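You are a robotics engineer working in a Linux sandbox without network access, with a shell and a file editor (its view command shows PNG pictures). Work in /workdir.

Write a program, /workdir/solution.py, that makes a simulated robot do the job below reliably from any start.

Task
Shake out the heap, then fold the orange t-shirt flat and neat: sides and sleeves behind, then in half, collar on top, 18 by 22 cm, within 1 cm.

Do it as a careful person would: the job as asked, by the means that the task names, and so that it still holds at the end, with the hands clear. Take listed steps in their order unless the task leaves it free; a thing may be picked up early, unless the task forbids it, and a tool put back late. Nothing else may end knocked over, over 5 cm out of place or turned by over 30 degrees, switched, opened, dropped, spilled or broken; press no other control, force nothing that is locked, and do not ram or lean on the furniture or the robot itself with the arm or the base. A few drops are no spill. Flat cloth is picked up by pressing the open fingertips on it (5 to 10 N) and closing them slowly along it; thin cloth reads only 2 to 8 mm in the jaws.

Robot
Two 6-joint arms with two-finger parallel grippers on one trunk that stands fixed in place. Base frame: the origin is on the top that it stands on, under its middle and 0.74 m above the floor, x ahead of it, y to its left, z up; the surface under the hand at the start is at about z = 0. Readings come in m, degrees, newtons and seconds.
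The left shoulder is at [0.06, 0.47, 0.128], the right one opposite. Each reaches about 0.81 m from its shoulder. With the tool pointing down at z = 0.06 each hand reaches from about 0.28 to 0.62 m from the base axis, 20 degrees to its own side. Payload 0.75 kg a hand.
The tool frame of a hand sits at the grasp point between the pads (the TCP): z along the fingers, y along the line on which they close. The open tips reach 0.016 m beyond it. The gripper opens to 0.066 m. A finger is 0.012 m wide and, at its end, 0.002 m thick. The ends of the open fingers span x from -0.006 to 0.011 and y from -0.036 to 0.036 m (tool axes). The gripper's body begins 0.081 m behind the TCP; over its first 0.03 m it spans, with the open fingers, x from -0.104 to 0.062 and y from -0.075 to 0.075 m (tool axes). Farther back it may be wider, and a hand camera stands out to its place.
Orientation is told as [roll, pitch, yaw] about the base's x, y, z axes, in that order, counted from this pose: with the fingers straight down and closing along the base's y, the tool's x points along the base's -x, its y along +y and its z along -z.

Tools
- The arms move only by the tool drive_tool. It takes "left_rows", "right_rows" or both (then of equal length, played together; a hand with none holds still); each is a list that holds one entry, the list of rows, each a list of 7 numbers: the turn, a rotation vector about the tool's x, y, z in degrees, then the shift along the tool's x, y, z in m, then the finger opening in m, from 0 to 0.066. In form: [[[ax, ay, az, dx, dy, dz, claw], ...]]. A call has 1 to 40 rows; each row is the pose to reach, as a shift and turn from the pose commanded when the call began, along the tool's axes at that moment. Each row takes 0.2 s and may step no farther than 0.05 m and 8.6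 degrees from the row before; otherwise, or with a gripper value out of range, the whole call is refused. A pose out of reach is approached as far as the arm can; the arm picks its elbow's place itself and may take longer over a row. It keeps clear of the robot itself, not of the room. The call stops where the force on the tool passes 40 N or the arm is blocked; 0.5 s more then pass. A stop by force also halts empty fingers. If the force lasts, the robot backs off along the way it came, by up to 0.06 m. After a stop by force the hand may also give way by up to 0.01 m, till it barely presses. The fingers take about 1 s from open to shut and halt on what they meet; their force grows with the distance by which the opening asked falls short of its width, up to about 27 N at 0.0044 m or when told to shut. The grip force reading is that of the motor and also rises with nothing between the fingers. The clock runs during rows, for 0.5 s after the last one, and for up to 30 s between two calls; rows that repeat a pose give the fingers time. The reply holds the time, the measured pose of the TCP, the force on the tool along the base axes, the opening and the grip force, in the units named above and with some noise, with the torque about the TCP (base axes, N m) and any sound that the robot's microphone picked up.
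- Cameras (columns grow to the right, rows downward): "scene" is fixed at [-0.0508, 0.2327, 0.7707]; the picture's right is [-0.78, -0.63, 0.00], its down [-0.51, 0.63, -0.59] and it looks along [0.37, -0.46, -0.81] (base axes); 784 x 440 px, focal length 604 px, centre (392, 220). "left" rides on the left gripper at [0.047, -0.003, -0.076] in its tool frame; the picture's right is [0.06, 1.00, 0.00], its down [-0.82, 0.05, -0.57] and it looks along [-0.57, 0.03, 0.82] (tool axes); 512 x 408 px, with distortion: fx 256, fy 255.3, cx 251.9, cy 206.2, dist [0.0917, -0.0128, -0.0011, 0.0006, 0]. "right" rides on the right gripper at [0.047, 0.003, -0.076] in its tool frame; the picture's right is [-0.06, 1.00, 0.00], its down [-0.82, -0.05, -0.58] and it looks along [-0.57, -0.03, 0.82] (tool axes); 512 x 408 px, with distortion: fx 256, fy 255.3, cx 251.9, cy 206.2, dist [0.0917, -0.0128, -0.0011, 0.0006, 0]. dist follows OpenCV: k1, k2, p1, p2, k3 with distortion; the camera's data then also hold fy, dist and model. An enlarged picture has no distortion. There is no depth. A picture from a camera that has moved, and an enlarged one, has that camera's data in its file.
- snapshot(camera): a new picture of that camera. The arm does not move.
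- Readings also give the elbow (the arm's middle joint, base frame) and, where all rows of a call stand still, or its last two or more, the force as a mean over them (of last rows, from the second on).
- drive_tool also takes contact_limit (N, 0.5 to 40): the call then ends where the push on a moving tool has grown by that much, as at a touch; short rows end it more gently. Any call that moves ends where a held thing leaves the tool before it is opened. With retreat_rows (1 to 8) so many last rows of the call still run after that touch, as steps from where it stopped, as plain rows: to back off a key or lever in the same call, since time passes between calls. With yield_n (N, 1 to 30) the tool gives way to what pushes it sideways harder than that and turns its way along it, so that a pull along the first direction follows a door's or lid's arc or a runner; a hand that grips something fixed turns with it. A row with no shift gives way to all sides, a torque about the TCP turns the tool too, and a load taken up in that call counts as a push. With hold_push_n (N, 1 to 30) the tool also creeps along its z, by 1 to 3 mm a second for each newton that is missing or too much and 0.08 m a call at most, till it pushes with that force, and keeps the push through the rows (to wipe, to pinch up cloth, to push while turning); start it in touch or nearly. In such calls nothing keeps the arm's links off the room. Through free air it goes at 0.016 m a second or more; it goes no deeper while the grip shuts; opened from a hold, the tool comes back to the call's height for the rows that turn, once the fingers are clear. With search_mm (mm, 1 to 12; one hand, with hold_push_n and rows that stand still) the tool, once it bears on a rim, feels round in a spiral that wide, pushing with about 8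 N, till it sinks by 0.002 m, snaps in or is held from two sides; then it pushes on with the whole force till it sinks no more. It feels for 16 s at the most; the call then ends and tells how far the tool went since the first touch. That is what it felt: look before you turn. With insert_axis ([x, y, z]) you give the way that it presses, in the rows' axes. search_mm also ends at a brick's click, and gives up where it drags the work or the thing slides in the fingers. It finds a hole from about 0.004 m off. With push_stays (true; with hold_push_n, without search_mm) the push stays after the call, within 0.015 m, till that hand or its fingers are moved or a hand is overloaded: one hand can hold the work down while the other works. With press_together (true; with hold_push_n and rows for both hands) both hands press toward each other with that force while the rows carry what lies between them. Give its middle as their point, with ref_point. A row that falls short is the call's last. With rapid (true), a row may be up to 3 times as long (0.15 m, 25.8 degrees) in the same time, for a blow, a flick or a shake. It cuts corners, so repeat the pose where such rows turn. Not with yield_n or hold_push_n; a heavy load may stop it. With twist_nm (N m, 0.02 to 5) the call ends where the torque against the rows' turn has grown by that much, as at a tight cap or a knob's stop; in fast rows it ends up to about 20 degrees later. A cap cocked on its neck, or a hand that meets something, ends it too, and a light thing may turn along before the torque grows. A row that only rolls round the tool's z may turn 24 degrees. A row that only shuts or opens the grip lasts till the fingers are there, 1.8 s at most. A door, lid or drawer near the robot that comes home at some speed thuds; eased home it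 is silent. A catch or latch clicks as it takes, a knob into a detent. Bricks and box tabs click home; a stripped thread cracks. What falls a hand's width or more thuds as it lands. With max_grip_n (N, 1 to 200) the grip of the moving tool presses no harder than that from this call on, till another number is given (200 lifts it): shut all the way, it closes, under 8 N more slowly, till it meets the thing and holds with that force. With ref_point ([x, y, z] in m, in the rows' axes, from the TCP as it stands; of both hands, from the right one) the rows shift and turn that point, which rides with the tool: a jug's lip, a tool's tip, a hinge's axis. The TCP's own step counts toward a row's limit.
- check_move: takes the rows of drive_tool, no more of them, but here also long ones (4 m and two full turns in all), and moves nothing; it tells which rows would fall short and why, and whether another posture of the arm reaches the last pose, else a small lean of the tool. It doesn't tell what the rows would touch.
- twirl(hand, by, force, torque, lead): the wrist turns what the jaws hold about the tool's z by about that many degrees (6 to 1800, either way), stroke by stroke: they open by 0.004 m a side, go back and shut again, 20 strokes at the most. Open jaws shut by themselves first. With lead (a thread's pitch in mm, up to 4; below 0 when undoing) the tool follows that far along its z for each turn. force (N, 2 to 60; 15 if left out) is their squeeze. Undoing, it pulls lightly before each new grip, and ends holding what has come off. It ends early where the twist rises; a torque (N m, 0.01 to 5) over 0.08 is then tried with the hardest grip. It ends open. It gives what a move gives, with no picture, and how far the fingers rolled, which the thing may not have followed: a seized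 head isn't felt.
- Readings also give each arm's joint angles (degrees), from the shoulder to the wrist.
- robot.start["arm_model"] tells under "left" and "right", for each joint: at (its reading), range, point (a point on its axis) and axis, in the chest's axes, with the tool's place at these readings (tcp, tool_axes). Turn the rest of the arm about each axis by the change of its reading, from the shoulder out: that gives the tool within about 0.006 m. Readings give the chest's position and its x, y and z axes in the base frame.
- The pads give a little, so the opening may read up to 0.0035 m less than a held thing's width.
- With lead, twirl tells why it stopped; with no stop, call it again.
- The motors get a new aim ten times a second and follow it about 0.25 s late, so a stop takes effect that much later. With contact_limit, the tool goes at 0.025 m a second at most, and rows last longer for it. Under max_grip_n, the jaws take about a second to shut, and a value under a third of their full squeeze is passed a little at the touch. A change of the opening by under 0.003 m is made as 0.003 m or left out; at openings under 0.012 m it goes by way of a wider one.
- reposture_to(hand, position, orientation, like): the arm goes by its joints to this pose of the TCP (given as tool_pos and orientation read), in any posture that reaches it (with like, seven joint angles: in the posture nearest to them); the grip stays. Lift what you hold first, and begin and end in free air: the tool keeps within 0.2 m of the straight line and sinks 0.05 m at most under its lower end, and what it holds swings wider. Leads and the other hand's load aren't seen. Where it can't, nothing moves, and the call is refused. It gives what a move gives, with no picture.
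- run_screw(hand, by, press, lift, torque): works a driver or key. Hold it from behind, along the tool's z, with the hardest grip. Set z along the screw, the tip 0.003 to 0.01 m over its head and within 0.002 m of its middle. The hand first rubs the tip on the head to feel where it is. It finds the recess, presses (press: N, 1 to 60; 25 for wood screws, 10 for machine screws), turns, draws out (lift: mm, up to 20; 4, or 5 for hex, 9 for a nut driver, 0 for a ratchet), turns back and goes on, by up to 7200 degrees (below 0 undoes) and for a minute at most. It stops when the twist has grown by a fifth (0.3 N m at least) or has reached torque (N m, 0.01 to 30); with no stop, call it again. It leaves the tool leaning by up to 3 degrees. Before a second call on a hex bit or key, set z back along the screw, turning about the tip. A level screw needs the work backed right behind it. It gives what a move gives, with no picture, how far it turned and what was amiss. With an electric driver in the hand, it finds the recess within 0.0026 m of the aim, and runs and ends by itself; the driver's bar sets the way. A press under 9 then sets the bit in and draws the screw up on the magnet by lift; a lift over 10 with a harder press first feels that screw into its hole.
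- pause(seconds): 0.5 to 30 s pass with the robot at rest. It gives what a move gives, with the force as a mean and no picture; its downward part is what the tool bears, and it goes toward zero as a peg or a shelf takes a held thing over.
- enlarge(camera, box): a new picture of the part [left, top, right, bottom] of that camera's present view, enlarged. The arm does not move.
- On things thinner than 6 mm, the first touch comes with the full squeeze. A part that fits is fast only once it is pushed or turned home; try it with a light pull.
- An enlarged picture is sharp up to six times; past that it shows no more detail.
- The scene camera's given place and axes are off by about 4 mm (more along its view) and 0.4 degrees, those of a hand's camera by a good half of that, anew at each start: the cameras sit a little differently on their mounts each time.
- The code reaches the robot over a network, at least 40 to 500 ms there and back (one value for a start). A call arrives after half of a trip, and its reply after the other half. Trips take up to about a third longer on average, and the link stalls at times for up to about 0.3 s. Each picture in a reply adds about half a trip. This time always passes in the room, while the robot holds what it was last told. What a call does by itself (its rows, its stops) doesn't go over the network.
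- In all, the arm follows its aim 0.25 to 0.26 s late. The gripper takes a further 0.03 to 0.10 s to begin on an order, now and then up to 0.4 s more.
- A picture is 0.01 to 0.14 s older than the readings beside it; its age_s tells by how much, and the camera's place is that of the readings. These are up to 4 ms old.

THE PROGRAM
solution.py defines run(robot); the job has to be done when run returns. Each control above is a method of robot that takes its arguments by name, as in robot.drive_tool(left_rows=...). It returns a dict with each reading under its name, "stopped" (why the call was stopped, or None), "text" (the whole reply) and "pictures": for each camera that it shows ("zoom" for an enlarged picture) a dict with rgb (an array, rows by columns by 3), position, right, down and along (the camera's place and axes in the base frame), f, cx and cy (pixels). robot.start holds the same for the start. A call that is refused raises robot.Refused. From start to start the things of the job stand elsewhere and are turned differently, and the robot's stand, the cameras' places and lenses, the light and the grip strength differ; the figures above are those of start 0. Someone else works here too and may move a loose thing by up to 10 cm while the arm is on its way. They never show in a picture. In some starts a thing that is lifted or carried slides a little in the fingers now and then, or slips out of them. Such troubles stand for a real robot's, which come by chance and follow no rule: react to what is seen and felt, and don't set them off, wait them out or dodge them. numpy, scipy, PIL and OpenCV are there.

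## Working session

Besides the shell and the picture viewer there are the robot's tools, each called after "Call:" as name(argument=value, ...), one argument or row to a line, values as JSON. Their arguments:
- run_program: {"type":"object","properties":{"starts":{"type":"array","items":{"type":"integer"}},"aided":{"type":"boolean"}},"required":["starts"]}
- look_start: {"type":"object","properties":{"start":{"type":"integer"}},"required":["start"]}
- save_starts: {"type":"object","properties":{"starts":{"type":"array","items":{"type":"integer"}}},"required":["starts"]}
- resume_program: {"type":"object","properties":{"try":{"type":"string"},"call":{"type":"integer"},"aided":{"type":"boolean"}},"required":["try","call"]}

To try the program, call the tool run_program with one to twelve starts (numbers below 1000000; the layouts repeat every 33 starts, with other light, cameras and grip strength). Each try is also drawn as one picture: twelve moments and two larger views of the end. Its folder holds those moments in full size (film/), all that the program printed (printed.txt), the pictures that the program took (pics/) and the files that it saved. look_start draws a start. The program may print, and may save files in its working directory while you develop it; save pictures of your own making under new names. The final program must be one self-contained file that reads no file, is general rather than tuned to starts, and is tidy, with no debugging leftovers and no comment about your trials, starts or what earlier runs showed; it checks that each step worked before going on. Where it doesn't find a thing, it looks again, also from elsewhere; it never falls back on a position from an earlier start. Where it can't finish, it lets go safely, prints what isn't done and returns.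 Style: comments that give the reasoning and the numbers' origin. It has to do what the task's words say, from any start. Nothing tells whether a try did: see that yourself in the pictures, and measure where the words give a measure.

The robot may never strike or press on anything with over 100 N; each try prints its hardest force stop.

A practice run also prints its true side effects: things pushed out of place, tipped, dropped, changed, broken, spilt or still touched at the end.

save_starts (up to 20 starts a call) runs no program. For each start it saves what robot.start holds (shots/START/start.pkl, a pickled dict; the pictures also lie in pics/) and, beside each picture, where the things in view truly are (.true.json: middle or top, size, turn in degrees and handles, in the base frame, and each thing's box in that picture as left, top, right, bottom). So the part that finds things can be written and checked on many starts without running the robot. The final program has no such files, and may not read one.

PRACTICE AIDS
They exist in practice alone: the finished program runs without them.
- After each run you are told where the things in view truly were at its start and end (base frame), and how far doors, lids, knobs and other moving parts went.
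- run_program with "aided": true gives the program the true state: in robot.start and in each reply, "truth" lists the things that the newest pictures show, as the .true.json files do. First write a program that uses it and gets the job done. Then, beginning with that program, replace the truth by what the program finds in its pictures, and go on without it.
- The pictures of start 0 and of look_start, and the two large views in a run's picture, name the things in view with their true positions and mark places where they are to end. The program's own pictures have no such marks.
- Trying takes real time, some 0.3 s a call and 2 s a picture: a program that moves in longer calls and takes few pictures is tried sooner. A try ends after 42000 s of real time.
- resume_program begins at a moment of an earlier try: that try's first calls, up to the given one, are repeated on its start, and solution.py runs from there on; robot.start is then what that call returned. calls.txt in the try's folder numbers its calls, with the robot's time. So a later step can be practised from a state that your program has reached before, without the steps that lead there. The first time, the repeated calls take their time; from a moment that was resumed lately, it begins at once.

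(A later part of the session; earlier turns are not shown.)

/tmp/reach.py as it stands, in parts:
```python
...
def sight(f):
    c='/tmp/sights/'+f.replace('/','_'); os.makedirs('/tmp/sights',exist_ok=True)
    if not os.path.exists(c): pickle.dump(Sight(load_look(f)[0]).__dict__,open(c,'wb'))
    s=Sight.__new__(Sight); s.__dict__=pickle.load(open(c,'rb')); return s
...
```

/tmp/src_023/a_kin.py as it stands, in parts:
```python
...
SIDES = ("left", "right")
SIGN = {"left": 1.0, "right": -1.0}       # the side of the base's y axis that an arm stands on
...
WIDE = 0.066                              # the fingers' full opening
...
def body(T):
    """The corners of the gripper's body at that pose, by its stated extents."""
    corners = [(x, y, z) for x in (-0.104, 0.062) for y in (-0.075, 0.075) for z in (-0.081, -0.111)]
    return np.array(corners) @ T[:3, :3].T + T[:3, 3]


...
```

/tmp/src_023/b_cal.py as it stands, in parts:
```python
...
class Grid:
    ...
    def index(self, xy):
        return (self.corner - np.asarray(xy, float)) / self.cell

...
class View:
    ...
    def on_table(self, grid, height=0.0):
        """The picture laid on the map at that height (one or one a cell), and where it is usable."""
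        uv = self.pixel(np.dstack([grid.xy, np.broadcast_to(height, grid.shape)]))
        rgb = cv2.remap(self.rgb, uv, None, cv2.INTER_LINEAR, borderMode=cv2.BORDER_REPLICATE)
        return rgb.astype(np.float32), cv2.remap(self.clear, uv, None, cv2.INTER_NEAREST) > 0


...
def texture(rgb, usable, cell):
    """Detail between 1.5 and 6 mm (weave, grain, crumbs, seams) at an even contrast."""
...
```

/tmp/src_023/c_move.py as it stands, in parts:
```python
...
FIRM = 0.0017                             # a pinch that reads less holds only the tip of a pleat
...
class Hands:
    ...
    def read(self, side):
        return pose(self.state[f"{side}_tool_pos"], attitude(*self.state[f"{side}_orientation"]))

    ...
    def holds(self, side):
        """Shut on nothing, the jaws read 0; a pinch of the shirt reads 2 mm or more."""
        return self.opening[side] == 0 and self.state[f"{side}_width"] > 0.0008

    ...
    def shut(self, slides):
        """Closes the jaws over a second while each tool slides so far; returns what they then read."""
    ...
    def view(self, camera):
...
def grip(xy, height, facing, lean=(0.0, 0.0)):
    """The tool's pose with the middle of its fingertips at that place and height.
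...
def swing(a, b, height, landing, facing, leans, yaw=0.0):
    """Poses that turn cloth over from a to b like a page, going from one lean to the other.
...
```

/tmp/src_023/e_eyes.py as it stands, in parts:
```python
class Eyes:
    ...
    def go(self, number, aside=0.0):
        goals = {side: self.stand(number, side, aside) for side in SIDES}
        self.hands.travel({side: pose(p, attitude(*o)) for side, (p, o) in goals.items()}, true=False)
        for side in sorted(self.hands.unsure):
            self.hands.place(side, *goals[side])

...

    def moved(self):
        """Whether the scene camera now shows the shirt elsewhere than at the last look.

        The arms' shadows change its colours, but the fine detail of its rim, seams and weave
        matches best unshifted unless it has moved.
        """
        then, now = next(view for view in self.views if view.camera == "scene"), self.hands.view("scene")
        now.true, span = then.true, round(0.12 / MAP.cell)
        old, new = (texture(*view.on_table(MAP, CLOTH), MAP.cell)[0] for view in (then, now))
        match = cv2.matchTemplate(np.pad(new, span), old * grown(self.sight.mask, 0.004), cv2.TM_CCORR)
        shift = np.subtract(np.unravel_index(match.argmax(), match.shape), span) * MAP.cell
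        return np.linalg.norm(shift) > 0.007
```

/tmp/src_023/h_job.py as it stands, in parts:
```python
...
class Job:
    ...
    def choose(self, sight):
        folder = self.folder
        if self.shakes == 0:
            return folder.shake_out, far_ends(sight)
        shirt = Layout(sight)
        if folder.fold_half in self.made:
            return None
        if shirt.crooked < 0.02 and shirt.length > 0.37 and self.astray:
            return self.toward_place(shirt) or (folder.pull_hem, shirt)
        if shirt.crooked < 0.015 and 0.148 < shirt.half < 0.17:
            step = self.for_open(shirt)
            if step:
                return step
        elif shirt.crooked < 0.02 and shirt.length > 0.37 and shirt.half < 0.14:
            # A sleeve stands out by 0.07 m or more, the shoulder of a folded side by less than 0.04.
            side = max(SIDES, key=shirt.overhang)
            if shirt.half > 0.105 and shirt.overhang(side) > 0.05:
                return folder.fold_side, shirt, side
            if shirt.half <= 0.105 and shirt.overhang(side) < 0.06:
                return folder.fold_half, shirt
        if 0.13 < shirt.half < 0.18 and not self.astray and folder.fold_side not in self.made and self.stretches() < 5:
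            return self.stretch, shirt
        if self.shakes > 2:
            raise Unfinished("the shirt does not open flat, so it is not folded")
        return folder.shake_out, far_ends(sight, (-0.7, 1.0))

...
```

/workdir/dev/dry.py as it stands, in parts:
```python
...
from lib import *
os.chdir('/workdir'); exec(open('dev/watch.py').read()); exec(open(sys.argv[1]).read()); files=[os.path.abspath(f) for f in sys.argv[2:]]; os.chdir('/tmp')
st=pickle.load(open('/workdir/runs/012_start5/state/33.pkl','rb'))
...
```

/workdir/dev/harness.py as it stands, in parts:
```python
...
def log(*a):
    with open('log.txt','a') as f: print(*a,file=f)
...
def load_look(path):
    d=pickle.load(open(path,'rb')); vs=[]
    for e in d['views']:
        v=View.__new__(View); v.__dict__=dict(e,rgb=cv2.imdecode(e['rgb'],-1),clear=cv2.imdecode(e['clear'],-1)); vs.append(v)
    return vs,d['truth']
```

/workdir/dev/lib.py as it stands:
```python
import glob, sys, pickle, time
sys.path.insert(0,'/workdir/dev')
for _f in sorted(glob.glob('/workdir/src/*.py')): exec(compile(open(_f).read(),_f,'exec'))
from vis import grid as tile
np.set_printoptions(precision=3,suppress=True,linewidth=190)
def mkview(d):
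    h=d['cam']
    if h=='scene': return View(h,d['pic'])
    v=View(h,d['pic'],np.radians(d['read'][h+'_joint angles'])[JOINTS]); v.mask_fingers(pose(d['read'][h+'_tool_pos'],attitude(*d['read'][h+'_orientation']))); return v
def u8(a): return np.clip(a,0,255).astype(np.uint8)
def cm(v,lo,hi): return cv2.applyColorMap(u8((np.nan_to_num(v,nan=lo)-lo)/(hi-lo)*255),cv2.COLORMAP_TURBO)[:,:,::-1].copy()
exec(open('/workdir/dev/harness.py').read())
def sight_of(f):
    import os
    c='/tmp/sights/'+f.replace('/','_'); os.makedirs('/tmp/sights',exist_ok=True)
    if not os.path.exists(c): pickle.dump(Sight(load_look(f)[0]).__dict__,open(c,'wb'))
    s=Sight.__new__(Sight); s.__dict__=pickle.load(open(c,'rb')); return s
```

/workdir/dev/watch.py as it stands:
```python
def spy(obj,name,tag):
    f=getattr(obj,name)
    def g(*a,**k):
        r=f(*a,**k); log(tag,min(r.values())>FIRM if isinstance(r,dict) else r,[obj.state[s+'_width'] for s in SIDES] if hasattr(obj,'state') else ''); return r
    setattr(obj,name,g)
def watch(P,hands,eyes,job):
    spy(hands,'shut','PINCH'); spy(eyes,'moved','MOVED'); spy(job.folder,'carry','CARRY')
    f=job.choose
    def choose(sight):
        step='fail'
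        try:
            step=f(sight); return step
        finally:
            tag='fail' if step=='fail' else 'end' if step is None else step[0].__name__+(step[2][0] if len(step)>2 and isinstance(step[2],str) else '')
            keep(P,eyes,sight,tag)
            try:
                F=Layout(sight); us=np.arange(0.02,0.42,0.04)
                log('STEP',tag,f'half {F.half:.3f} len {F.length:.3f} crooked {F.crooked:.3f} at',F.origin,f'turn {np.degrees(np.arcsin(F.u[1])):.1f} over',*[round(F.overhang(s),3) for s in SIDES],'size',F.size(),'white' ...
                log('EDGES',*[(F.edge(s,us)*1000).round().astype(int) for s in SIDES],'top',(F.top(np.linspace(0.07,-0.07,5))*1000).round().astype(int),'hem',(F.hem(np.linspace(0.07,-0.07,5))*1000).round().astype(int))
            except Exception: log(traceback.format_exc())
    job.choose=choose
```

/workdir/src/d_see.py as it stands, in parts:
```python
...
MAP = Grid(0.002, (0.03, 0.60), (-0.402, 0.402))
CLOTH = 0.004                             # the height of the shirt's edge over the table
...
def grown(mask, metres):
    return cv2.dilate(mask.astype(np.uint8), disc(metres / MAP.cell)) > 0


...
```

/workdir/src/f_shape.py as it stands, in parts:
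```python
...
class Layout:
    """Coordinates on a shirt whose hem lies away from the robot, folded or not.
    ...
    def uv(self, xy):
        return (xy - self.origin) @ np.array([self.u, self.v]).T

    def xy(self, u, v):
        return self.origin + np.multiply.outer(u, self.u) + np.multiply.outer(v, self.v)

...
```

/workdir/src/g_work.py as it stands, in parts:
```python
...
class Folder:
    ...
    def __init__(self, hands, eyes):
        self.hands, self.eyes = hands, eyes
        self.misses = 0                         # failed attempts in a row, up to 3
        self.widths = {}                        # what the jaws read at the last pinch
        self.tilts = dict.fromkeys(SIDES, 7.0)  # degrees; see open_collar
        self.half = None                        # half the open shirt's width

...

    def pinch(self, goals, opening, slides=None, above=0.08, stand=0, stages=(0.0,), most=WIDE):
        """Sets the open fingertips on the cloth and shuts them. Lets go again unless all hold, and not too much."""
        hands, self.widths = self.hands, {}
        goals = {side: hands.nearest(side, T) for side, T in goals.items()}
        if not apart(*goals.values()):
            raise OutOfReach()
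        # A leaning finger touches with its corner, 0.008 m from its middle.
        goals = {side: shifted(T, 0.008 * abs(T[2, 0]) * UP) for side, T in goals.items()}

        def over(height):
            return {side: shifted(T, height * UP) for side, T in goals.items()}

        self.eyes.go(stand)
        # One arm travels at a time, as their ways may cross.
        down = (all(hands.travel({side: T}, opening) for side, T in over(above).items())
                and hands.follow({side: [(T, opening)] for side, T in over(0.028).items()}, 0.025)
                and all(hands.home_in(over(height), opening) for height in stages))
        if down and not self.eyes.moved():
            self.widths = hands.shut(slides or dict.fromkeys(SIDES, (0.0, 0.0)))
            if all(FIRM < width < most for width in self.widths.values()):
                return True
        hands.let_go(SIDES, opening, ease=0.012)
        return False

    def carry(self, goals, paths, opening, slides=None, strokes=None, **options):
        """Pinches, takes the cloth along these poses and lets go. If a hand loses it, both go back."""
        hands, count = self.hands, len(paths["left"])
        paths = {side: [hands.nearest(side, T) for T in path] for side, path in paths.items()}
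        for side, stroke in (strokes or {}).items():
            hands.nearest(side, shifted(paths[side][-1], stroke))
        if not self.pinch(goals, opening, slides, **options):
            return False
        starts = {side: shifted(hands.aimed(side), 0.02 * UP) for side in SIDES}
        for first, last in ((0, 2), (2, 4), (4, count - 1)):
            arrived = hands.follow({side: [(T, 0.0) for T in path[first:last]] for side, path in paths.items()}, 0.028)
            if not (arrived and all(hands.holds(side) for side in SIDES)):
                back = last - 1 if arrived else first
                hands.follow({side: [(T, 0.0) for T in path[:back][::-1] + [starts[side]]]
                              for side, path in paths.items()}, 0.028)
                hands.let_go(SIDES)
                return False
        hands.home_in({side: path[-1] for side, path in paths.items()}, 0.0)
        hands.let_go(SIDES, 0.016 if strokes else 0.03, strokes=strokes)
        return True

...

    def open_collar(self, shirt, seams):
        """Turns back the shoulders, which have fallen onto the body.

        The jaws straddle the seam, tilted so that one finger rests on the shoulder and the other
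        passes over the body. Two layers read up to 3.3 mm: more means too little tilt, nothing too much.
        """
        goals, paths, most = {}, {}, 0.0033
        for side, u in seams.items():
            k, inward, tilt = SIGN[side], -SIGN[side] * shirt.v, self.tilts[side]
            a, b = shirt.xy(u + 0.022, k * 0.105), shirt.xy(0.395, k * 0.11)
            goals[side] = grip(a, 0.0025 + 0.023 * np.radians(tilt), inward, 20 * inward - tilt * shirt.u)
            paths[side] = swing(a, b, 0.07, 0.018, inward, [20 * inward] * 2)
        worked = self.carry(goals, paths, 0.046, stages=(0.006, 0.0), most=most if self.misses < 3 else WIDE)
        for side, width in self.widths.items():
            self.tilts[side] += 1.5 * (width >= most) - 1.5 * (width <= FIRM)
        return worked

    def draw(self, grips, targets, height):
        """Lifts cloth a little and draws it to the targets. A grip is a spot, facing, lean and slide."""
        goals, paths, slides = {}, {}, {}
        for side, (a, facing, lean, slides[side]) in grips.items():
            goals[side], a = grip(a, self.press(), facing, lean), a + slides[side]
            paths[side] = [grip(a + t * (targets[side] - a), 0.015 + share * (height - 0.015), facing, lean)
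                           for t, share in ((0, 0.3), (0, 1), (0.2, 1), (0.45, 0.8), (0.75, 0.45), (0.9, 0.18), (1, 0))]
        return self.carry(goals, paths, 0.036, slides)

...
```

View /tmp/m.png

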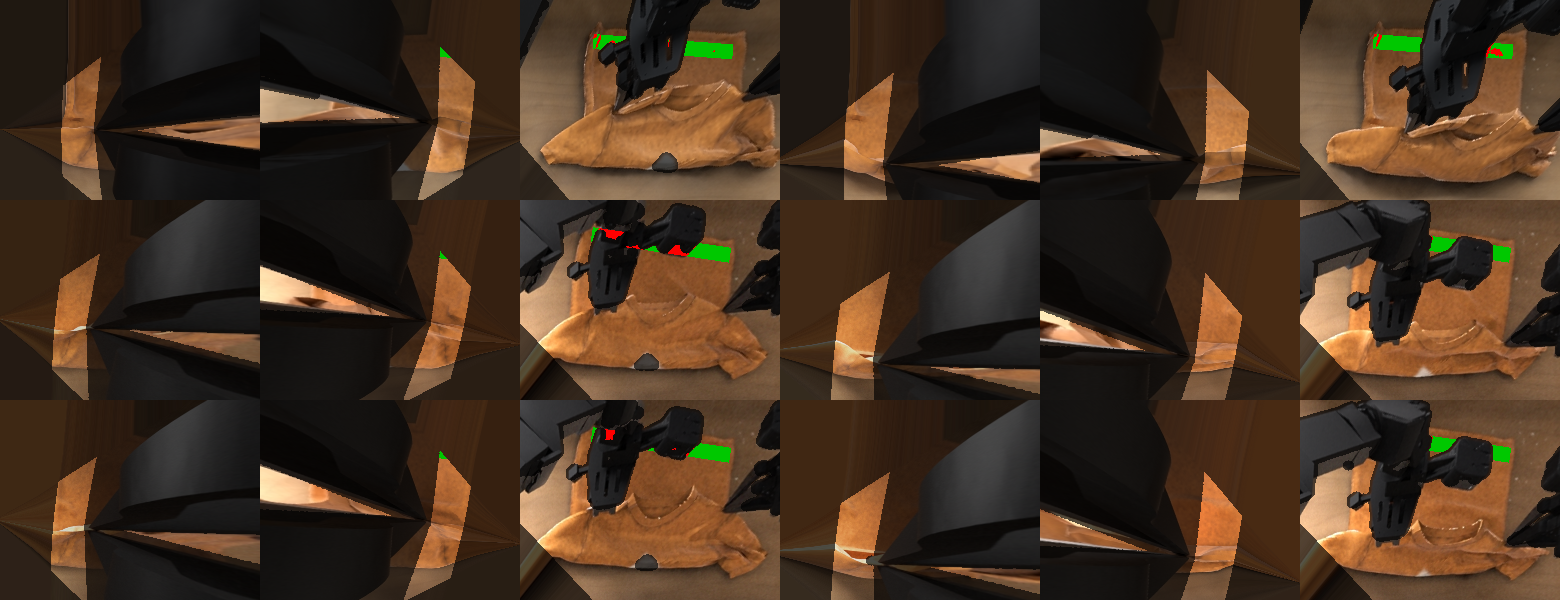

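```bash
cd /workdir; cat > dev/midshift.py <<'E'
import sys; sys.path.insert(0,'/workdir/dev')
from lib import *
for r in sys.argv[1:]:
    s=r.split('start')[1]; f=f'runs/023_start{s}/look040_open_collar.pkl'; S=sight_of(f); L=Layout(S); then=[v for v in load_look(f)[0] if v.camera=='scene'][0]
    for k in (1,2):
        try: vs,t=load_look(f'runs/{r}/mid{k}.pkl')
        except FileNotFoundError: continue
        now=vs[2]; now.true,span=then.true,60; region=grown(S.mask,0.004)&(L.uv(MAP.xy)[...,0]<0.13)
        old,new=(texture(*v.on_table(MAP,CLOTH),MAP.cell)[0] for v in (then,now))
        m=cv2.matchTemplate(np.pad(new,span),old*region,cv2.TM_CCORR); p=np.unravel_index(m.argmax(),m.shape); d=np.hypot(*(np.indices(m.shape)-span))*0.002
        print(r,k,'shift',(np.array(p)-span)*2,'peak',m.max().round(),'near',m[d<0.025].max().round(),'far',m[d>=0.025].max().round(),np.round(t[0]['own_corners'],3)[:2,:2].tolist())
E
python3 dev/midshift.py 039_start52 040_start56 041_start56; python3 - <<'E'
import json
q=[dict(start=56,run='023_start56',call=38,slide=-0.023,w=0.056,z=0.0035,far=-0.005,back=1),dict(start=56,run='023_start56',call=38,z=-0.002,tilt=0,back=1),dict(start=52,run='023_start52',call=38,z=-0.002,tilt=0,back=1)]
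json.dump(q,open('/workdir/dev/queue.json','w'))
E
```

```text
039_start52 1 shift [-14   0] peak 3068.0 near 3068.0 far 1057.0 [[0.544, 0.115], [0.536, -0.189]]
039_start52 2 shift [-14   0] peak 3359.0 near 3359.0 far 1013.0 [[0.544, 0.115], [0.536, -0.188]]
040_start56 1 shift [-2 -2] peak 2171.0 near 2171.0 far 672.0 [[0.553, 0.132], [0.523, -0.174]]
040_start56 2 shift [-2  0] peak 1680.0 near 1680.0 far 647.0 [[0.553, 0.132], [0.523, -0.174]]
041_start56 1 shift [-6 -2] peak 2356.0 near 2356.0 far 765.0 [[0.556, 0.132], [0.525, -0.173]]
041_start56 2 shift [-6 -2] peak 1636.0 near 1636.0 far 633.0 [[0.556, 0.132], [0.525, -0.173]]
```

Call:
resume_program(
  try="023_start56",
  call=38,
  aided=true,
)

```text
start 56: the program ran to its end; ended at 99 s after 33 calls; force stops 0; side effects: none; picture: runs/042_start56/film.png
truly, at the start (base frame, m): orange t-shirt middle [0.333, 0.027, 0.032], its own corners (two of the hem, then the upper outer ends) [[0.256, 0.045, 0.001], [0.328, 0.032, 0.001], [0.354, -0.081, 0.001], [0.302, 0.116, 0.001]], the middle of its top edge [0.408, -0.018, 0.005], 21% lying open
truly, at the end (base frame, m): orange t-shirt middle [0.373, 0.003, 0.006], its own corners (two of the hem, then the upper outer ends) [[0.56, 0.133, 0.002], [0.532, -0.173, 0.002], [0.325, -0.221, 0.003], [0.314, 0.226, 0.006]], the middle of its top edge [0.403, 0.008, 0.006], 66% lying open
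```

Call:
resume_program(
  try="023_start56",
  call=38,
  aided=true,
)

```text
start 56: the program ran to its end; ended at 110 s after 37 calls; force stops 0; side effects: none; picture: runs/043_start56/film.png
truly, at the start (base frame, m): orange t-shirt middle [0.333, 0.027, 0.032], its own corners (two of the hem, then the upper outer ends) [[0.256, 0.045, 0.001], [0.328, 0.032, 0.001], [0.354, -0.081, 0.001], [0.302, 0.116, 0.001]], the middle of its top edge [0.408, -0.018, 0.005], 21% lying open
truly, at the end (base frame, m): orange t-shirt middle [0.331, -0.012, 0.012], its own corners (two of the hem, then the upper outer ends) [[0.519, 0.022, 0.003], [0.307, -0.184, 0.002], [0.295, -0.22, 0.003], [0.304, 0.224, 0.007]], the middle of its top edge [0.369, 0.002, 0.008], 47% lying open
```

Call:
resume_program(
  try="023_start52",
  call=38,
  aided=true,
)

```text
start 52: the program ran to its end; ended at 97 s after 33 calls; force stops 0; side effects: none; picture: runs/044_start52/film.png
truly, at the start (base frame, m): orange t-shirt middle [0.334, 0.101, 0.032], its own corners (two of the hem, then the upper outer ends) [[0.256, 0.117, 0.001], [0.329, 0.106, 0.001], [0.357, -0.007, 0.001], [0.301, 0.19, 0.001]], the middle of its top edge [0.41, 0.058, 0.005], 21% lying open
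truly, at the end (base frame, m): orange t-shirt middle [0.325, -0.002, 0.01], its own corners (two of the hem, then the upper outer ends) [[0.405, 0.178, 0.016], [0.51, -0.091, 0.01], [0.282, -0.234, 0.003], [0.294, 0.209, 0.002]], the middle of its top edge [0.361, -0.02, 0.01], 53% lying open
```

```bash
cd /workdir; sed "s/'run'.*'call': 38, //" dev/results.txt | tail -3; python3 dev/midshift.py 042_start56 043_start56 044_start52; rm -f /tmp/m.png; python3 - <<'E'
import sys,glob; sys.path.insert(0,'dev')
from lib import *
tile([cv2.imread(f)[:,:,::-1] for f in sorted(glob.glob('runs/04[0-4]*/look*after.png'))],4)
E
```

```text
{'start': 56, 'slide': -0.023, 'w': 0.056, 'z': 0.0035, 'far': -0.005, 'back': 1, 'hem1': [[0.56, 0.133], [0.532, -0.173]], 'hem2': [[0.56, 0.133], [0.532, -0.173]]} ok=False z  9.5/11.1  6.7/ 7.8 w [1.9, 1.9] hem0 0.546 xs [0.314 0.325 0.532 0.56 ] neck [0.403, 0.008, 0.006] top 0.027 open 0.66 042_start56
{'start': 56, 'z': -0.002, 'tilt': 0, 'back': 1, 'hem1': [[0.552, 0.081], [0.428, -0.195]], 'hem2': [[0.518, 0.022], [0.311, -0.188]]} ok=False z  3.7/ 6.0  2.9/ 6.2 w [8.9, 4.0] hem0 0.546 xs [0.295 0.304 0.307 0.519] neck [0.369, 0.002, 0.008] top 0.038 open 0.47 043_start56
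{'start': 52, 'z': -0.002, 'tilt': 0, 'back': 1, 'hem1': [[0.494, 0.14], [0.527, -0.154]], 'hem2': [[0.408, 0.175], [0.51, -0.091]]} ok=False z  6.4/ 5.3  6.5/ 4.3 w [3.8, 3.5] hem0 0.543 xs [0.282 0.294 0.405 0.51 ] neck [0.361, -0.02, 0.01] top 0.037 open 0.53 044_start52
042_start56 1 shift [-10  -2] peak 2185.0 near 2185.0 far 781.0 [[0.56, 0.133], [0.532, -0.173]]
042_start56 2 shift [-10   0] peak 1629.0 near 1629.0 far 660.0 [[0.56, 0.133], [0.532, -0.173]]
043_start56 1 shift [72 16] peak 579.0 near 482.0 far 579.0 [[0.552, 0.081], [0.428, -0.195]]
043_start56 2 shift [42 80] peak 557.0 near 347.0 far 557.0 [[0.518, 0.022], [0.311, -0.188]]
044_start52 1 shift [ 16 -16] peak 735.0 near 735.0 far 682.0 [[0.494, 0.14], [0.527, -0.154]]
044_start52 2 shift [ 12 104] peak 658.0 near 395.0 far 658.0 [[0.408, 0.175], [0.51, -0.091]]
```

View /tmp/m.png

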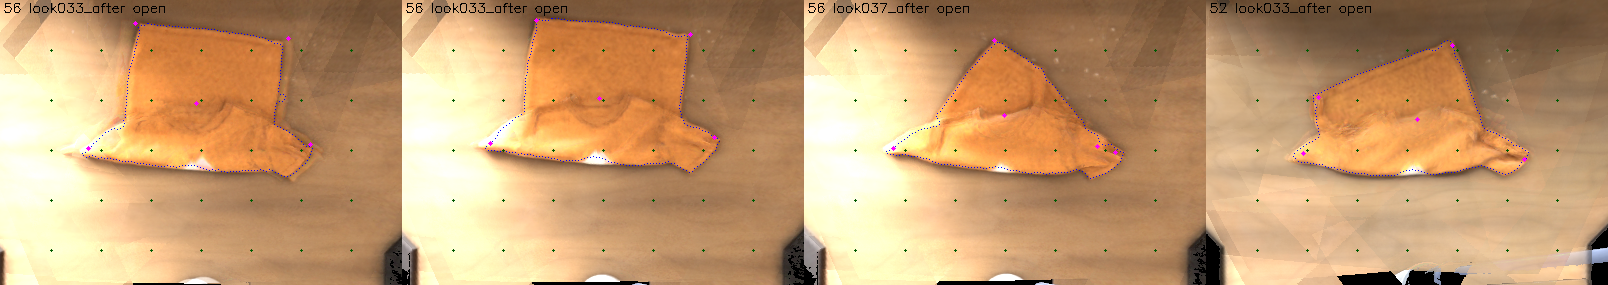

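```bash
cd /workdir; python3 - <<'E'
p='src/e_eyes.py'; s=open(p).read()
a=s.index('    def moved(self):')
s=s[:a]+'''    def stillness(self, part, within):
        """How much better the scene camera finds that part of the shirt where it was than farther off.

        The arms' shadows change its colours, but not the fine detail of its rim, seams and weave.
        """
        then, now = next(view for view in self.views if view.camera == "scene"), self.hands.view("scene")
        now.true, span = then.true, round(0.12 / MAP.cell)
        old, new = (texture(*view.on_table(MAP, CLOTH), MAP.cell)[0] for view in (then, now))
        match = cv2.matchTemplate(np.pad(new, span), old * (grown(self.sight.mask, 0.004) & part), cv2.TM_CCORR)
        near = np.hypot(*(np.indices(match.shape) - span)) * MAP.cell <= within
        return match[near].max() / max(match[~near].max(), 1e-3)

    def moved(self):
        """Whether the shirt has been moved since the last look, by more than a pinch forgives."""
        return self.stillness(True, 0.007) < 1
'''
open(p,'w').write(s)
p='src/g_work.py'; s=open(p).read()
s=s.replace('''        self.widths = {}                        # what the jaws read at the last pinch
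        self.tilts = dict.fromkeys(SIDES, 7.0)  # degrees; see open_collar
''','''        self.openings = 0                       # attempts at open_collar
        self.dragged = False                    # whether the last of them took the body along
''')
s=s.replace("stages=(0.0,), most=WIDE):","stages=(0.0,), reading=(FIRM, WIDE)):")
s=s.replace('''Lets go again unless all hold, and not too much."""
        hands, self.widths = self.hands, {}
''','''Lets go again unless all read within reading."""
        hands = self.hands
''')
s=s.replace('''            self.widths = hands.shut(slides or dict.fromkeys(SIDES, (0.0, 0.0)))
            if all(FIRM < width < most for width in self.widths.values()):
''','''            widths = hands.shut(slides or dict.fromkeys(SIDES, (0.0, 0.0)))
            if all(reading[0] < width < reading[1] for width in widths.values()):
''')
s=s.replace('''strokes=None, **options):
        """Pinches, takes the cloth along these poses and lets go. If a hand loses it, both go back."""''','''strokes=None, check=lambda: True, **options):
        """Pinches, takes the cloth along these poses and lets go.

        Both hands go back if one loses the cloth, or if check fails once it is lifted.
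        """''')
s=s.replace("if not (arrived and all(hands.holds(side) for side in SIDES)):","if not (arrived and all(hands.holds(side) for side in SIDES) and (first > 0 or check())):")
a=s.index('    def open_collar'); b=s.index('    def draw(')
s=s[:a]+'''    def open_collar(self, shirt, seams):
        """Turns back the shoulders, which have fallen onto the body.

        The jaws straddle the seam, tilted by 7 degrees so that one finger rests on the shoulder and
        the other passes over the body. Two layers read up to 3.3 mm. If that grip fails, the tool
        slides as the jaws shut, so that the finger over the body stays and cannot gather it.
        """
        slide, height, most = ((0.0, 0.0053, 0.0033), (0.02, 0.0065, 0.0039), (0.014, 0.0053, 0.0039))[
            self.openings and 2 - self.openings % 2]
        goals, paths, self.openings = {}, {}, self.openings + 1
        for side, u in seams.items():
            k, inward = SIGN[side], -SIGN[side] * shirt.v
            a, b = shirt.xy(u + 0.022, k * 0.105), shirt.xy(0.395, k * 0.11)
            goals[side] = grip(a, height, inward, 20 * inward - 7 * shirt.u)
            paths[side] = swing(a - slide * shirt.u, b, 0.07, 0.018, inward, [20 * inward] * 2)

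        def body_stays():
            # The pinch shifts the hem by up to 0.015 m; a body that is caught leaves no clear match.
            self.dragged = self.eyes.stillness(shirt.uv(MAP.xy)[..., 0] < 0.13, 0.025) < 1.3
            return not self.dragged

        return self.carry(goals, paths, 0.046, dict.fromkeys(SIDES, -slide * shirt.u), check=body_stays,
                          stages=(0.006, 0.0), reading=(0.001, most))

'''+s[b:]
open(p,'w').write(s)
p='src/h_job.py'; s=open(p).read()
s=s.replace('''        if shirt.crooked < 0.02 and shirt.length > 0.37 and self.astray:''','''        if folder.dragged:
            folder.dragged = False
            return self.stretch, shirt
        if shirt.crooked < 0.02 and shirt.length > 0.37 and self.astray:''')
open(p,'w').write(s)
p='dev/watch.py'; s=open(p).read()
s=s.replace("spy(eyes,'moved','MOVED');","spy(eyes,'moved','MOVED'); spy(eyes,'stillness','STILL');")
open(p,'w').write(s)
E
grep -h "^STEP end" runs/023_start*/log.txt | sed 's/.*size/size/'; cat dev/dry.py | head -30; cat dev/brief.sh
```

```text
size [0.168 0.212] white 1200 rect [0.17  0.215]
size [0.166 0.21 ] white 1011 rect [0.17  0.213]
size [0.173 0.212] white 917 rect [0.176 0.215]
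size [0.177 0.218] white 792 rect [0.179 0.225]
size [0.167 0.213] white 716 rect [0.17  0.218]
size [0.176 0.216] white 726 rect [0.179 0.22 ]
size [0.167 0.215] white 864 rect [0.168 0.218]
size [0.175 0.215] white 1264 rect [0.178 0.218]
size [0.167 0.206] white 97 rect [0.169 0.216]
size [0.169 0.212] white 1039 rect [0.172 0.214]
# dry run of an experiment: a fake robot that checks row limits; looks come from saved files
import sys,os; sys.path.insert(0,'/workdir/dev')
from lib import *
os.chdir('/workdir'); exec(open('dev/watch.py').read()); exec(open(sys.argv[1]).read()); files=[os.path.abspath(f) for f in sys.argv[2:]]; os.chdir('/tmp')
st=pickle.load(open('/workdir/runs/012_start5/state/33.pkl','rb'))
class Fake:
    start=st['start']; Refused=RuntimeError; rows=0
    def reply(s):
        r=dict(st['state'],stopped=None,text='')
        for side in SIDES:
            q=s.hands.aim[side]; r[side+'_joint angles']=np.insert(np.degrees(q),2,0); r[side+"_width"]=max(s.hands.opening[side],0.003); r[side+"_finger_force"]=20
        return r
    def reposture_to(s,**k): return s.reply()
    def drive_tool(s,**k):
        lim=3 if k.get('rapid') else 1
        for n,v in k.items():
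            if n.endswith('_rows'):
                Ts=[np.eye(4)]+[pose(r[3:6],rotation(np.radians(r[:3]))) for r in v[0]]; g=np.array([gap(a,b) for a,b in zip(Ts,Ts[1:])]).max(0)
                assert g[0]<0.05*lim and g[1]<8.6*lim and len(v[0])<=40,(g,len(v[0]))
        s.rows+=len(v[0]) if n.endswith('_rows') else 0
        return s.reply()
def get(f):
    if f.endswith(".sight"): s=Sight.__new__(Sight); s.__dict__=pickle.load(open(f,"rb")); return s
    return Sight(load_look(f)[0])
sights={f:get(f) for f in set(files)}
for START in (0,3,5):
    fk=Fake(); it=iter(files)
    def setup(robot,resume=None):
        hands=Hands(fk); fk.hands=hands; eyes=Eyes(hands)
        def look():
#!/bin/bash
r=$1; shift; for s in "$@"; do echo -n "== $s "; grep -E "^(PINCH|MOVED|CARRY|STEP|\{|SAY)" runs/${r}_start$s/log.txt | sed -e "s/'//g" | awk '/^MOVED/{if($2=="True")printf "MOVED "; next} /^PINCH/{if($2=="False")printf "EMPTY%s%s ",$3,$4; next} /^CARRY/{if($2=="False")printf "CF "; next} /^STEP/{gsub(/\[ */,"["); gsub(/ +\]/,"]"); printf "%s(%s %s %s,%s %s°) ",$2,$4,$6,$10,$11,$13; if($2=="end"||$2=="fail")printf "RECT %s %s",$(NF-1),$NF; next} {print}' | sed -e 's/0\.\([0-9]\)/.\1/g; s/shake_out/SH/g; s/open_collar/O/g; s/spread_sleeves/C/g; s/pull_shoulders/S/g; s/pull_hem/H/g; s/fold_side/F/g; s/fold_half/HALF/g'; echo; done
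```

```bash
cd /workdir; cat > dev/wid.py <<'E'
import sys,re,glob,numpy as np
np.set_printoptions(linewidth=220,suppress=True,precision=2)
rows=[]
for run in sys.argv[1:]:
    R=[]
    for d in sorted(glob.glob(f'runs/{run}_start*')):
        txt=open(d+'/log.txt').read(); S={}
        for m in re.finditer(r'^STEP (\w+) half (\S+) len (\S+) .*size \[(.*?)\].*\nEDGES \[(.*?)\] \[(.*?)\] top \[(.*?)\]',txt,re.M):
            S[m[1]]=dict(half=float(m[2]),len=float(m[3]),size=np.array(m[4].split(),float)*1000,l=np.array(m[5].split(),float),r=np.array(m[6].split(),float),top=np.array(m[7].split(),float))
        if not all(k in S for k in('fold_sidel','fold_sider','fold_half','end')): continue
        a,b,c,e=(S[k] for k in('fold_sidel','fold_sider','fold_half','end'))
        w0=(a['l']+a['r'])[1:5].mean(); w1=(b['l']+b['r'])[1:5].mean(); t1=b['l'][7:10].mean()+b['r'][1:5].mean(); W=c['l']+c['r']
        R.append([int(d.split('start')[1]),w0,w1,t1,W[1:5].mean(),W[5:7].mean(),W[7:10].mean(),e['size'][0],c['len']*1000,c['top'][[0,-1]].mean(),e['size'][1]])
    R=np.array(R); print(run,'start w0 w1 top1 | hem2 mid2 top2 | W | len top L'); print(R.round().astype(int) if len(sys.argv)<3 else '',R.mean(0),R.std(0,ddof=1)); rows.append(R-R.mean(0))
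R=np.vstack(rows); print(np.corrcoef(R[:,1:].T)); print(R.std(0))
for y,xs in ((4,[2]),(6,[3]),(7,[2,3]),(7,[4,5,6]),(7,[5]),(10,[8]),(10,[9])):
    c,res,*_=np.linalg.lstsq(R[:,xs],R[:,y],rcond=None); print(y,xs,c,np.sqrt(res/len(R)))
E
python3 dev/wid.py 021 022 023; python3 dev/wid.py 023 | head -12
```

```text
021 start w0 w1 top1 | hem2 mid2 top2 | W | len top L
 [ 42.27 314.73 242.39 246.03 168.89 168.23 172.48 185.45 433.27 411.14 213.09] [ 3.9   1.76  7.32  5.52  4.51  4.26  5.5   7.15  7.04 24.22  6.83]
022 start w0 w1 top1 | hem2 mid2 top2 | W | len top L
 [ 54.6  315.18 236.93 236.65 156.43 160.4  164.57 167.6  435.3  416.95 225.3 ] [ 3.86  1.51  3.8   6.03  6.17  7.59 10.11  6.75  4.08  8.01  3.89]
023 start w0 w1 top1 | hem2 mid2 top2 | W | len top L
 [ 63.   315.18 240.85 239.63 164.22 163.4  162.47 170.5  432.3  415.25 212.9 ] [9.75 2.28 2.83 3.47 4.34 4.68 6.25 4.28 4.62 4.33 3.38]
[[ 1.    0.25  0.15  0.   -0.24 -0.26  0.1   0.26 -0.1   0.1 ]
 [ 0.25  1.    0.68  0.51  0.15  0.02  0.13 -0.19 -0.47 -0.29]
 [ 0.15  0.68  1.    0.53  0.28  0.38  0.01 -0.28 -0.16 -0.28]
 [ 0.    0.51  0.53  1.    0.79  0.63  0.6   0.18  0.05 -0.08]
 [-0.24  0.15  0.28  0.79  1.    0.87  0.61  0.27  0.31 -0.06]
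 [-0.26  0.02  0.38  0.63  0.87  1.    0.42  0.13  0.37 -0.07]
 [ 0.1   0.13  0.01  0.6   0.61  0.42  1.    0.55  0.02  0.12]
 [ 0.26 -0.19 -0.28  0.18  0.27  0.13  0.55  1.    0.36  0.42]
 [-0.1  -0.47 -0.16  0.05  0.31  0.37  0.02  0.36  1.    0.23]
 [ 0.1  -0.29 -0.28 -0.08 -0.06 -0.07  0.12  0.42  0.23  1.  ]]
[ 6.07  1.78  4.88  4.89  4.81  5.38  7.13  5.92  5.2  14.61  4.77]
4 [2] [0.5] [4.13]
6 [3] [0.56] [6.58]
7 [2, 3] [ 0.29 -0.19] [5.83]
7 [4, 5, 6] [ 0.34  0.79 -0.32] [4.42]
7 [5] [0.67] [4.71]
10 [8] [0.38] [4.33]
10 [9] [0.07] [4.65]
023 start w0 w1 top1 | hem2 mid2 top2 | W | len top L
[[ 37 312 236 235 162 159 158 168 425 414 212]
 [ 61 316 240 243 158 159 161 166 431 422 210]
 [ 62 319 242 238 165 161 156 173 435 416 212]
 [ 63 313 246 246 171 172 177 177 426 414 218]
 [ 64 314 242 239 161 160 160 167 430 410 213]
 [ 66 318 243 238 170 165 159 176 437 409 216]
 [ 67 316 237 237 160 160 158 167 438 412 215]
 [ 69 314 240 240 168 170 169 175 430 417 215]
 [ 70 314 243 243 162 164 161 167 434 421 206]
 [ 71 316 239 236 164 164 165 169 437 418 212]] [ 63.   315.18 240.85 239.63 164.22 163.4  162.47 170.5  432.3  415.25 212.9 ] [9.75 2.28 2.83 3.47 4.34 4.68 6.25 4.28 4.62 4.33 3.38]
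[[ 1.    0.05 -0.26  0.06 -0.18 -0.38  0.19  0.79 -0.1   0.11]
```

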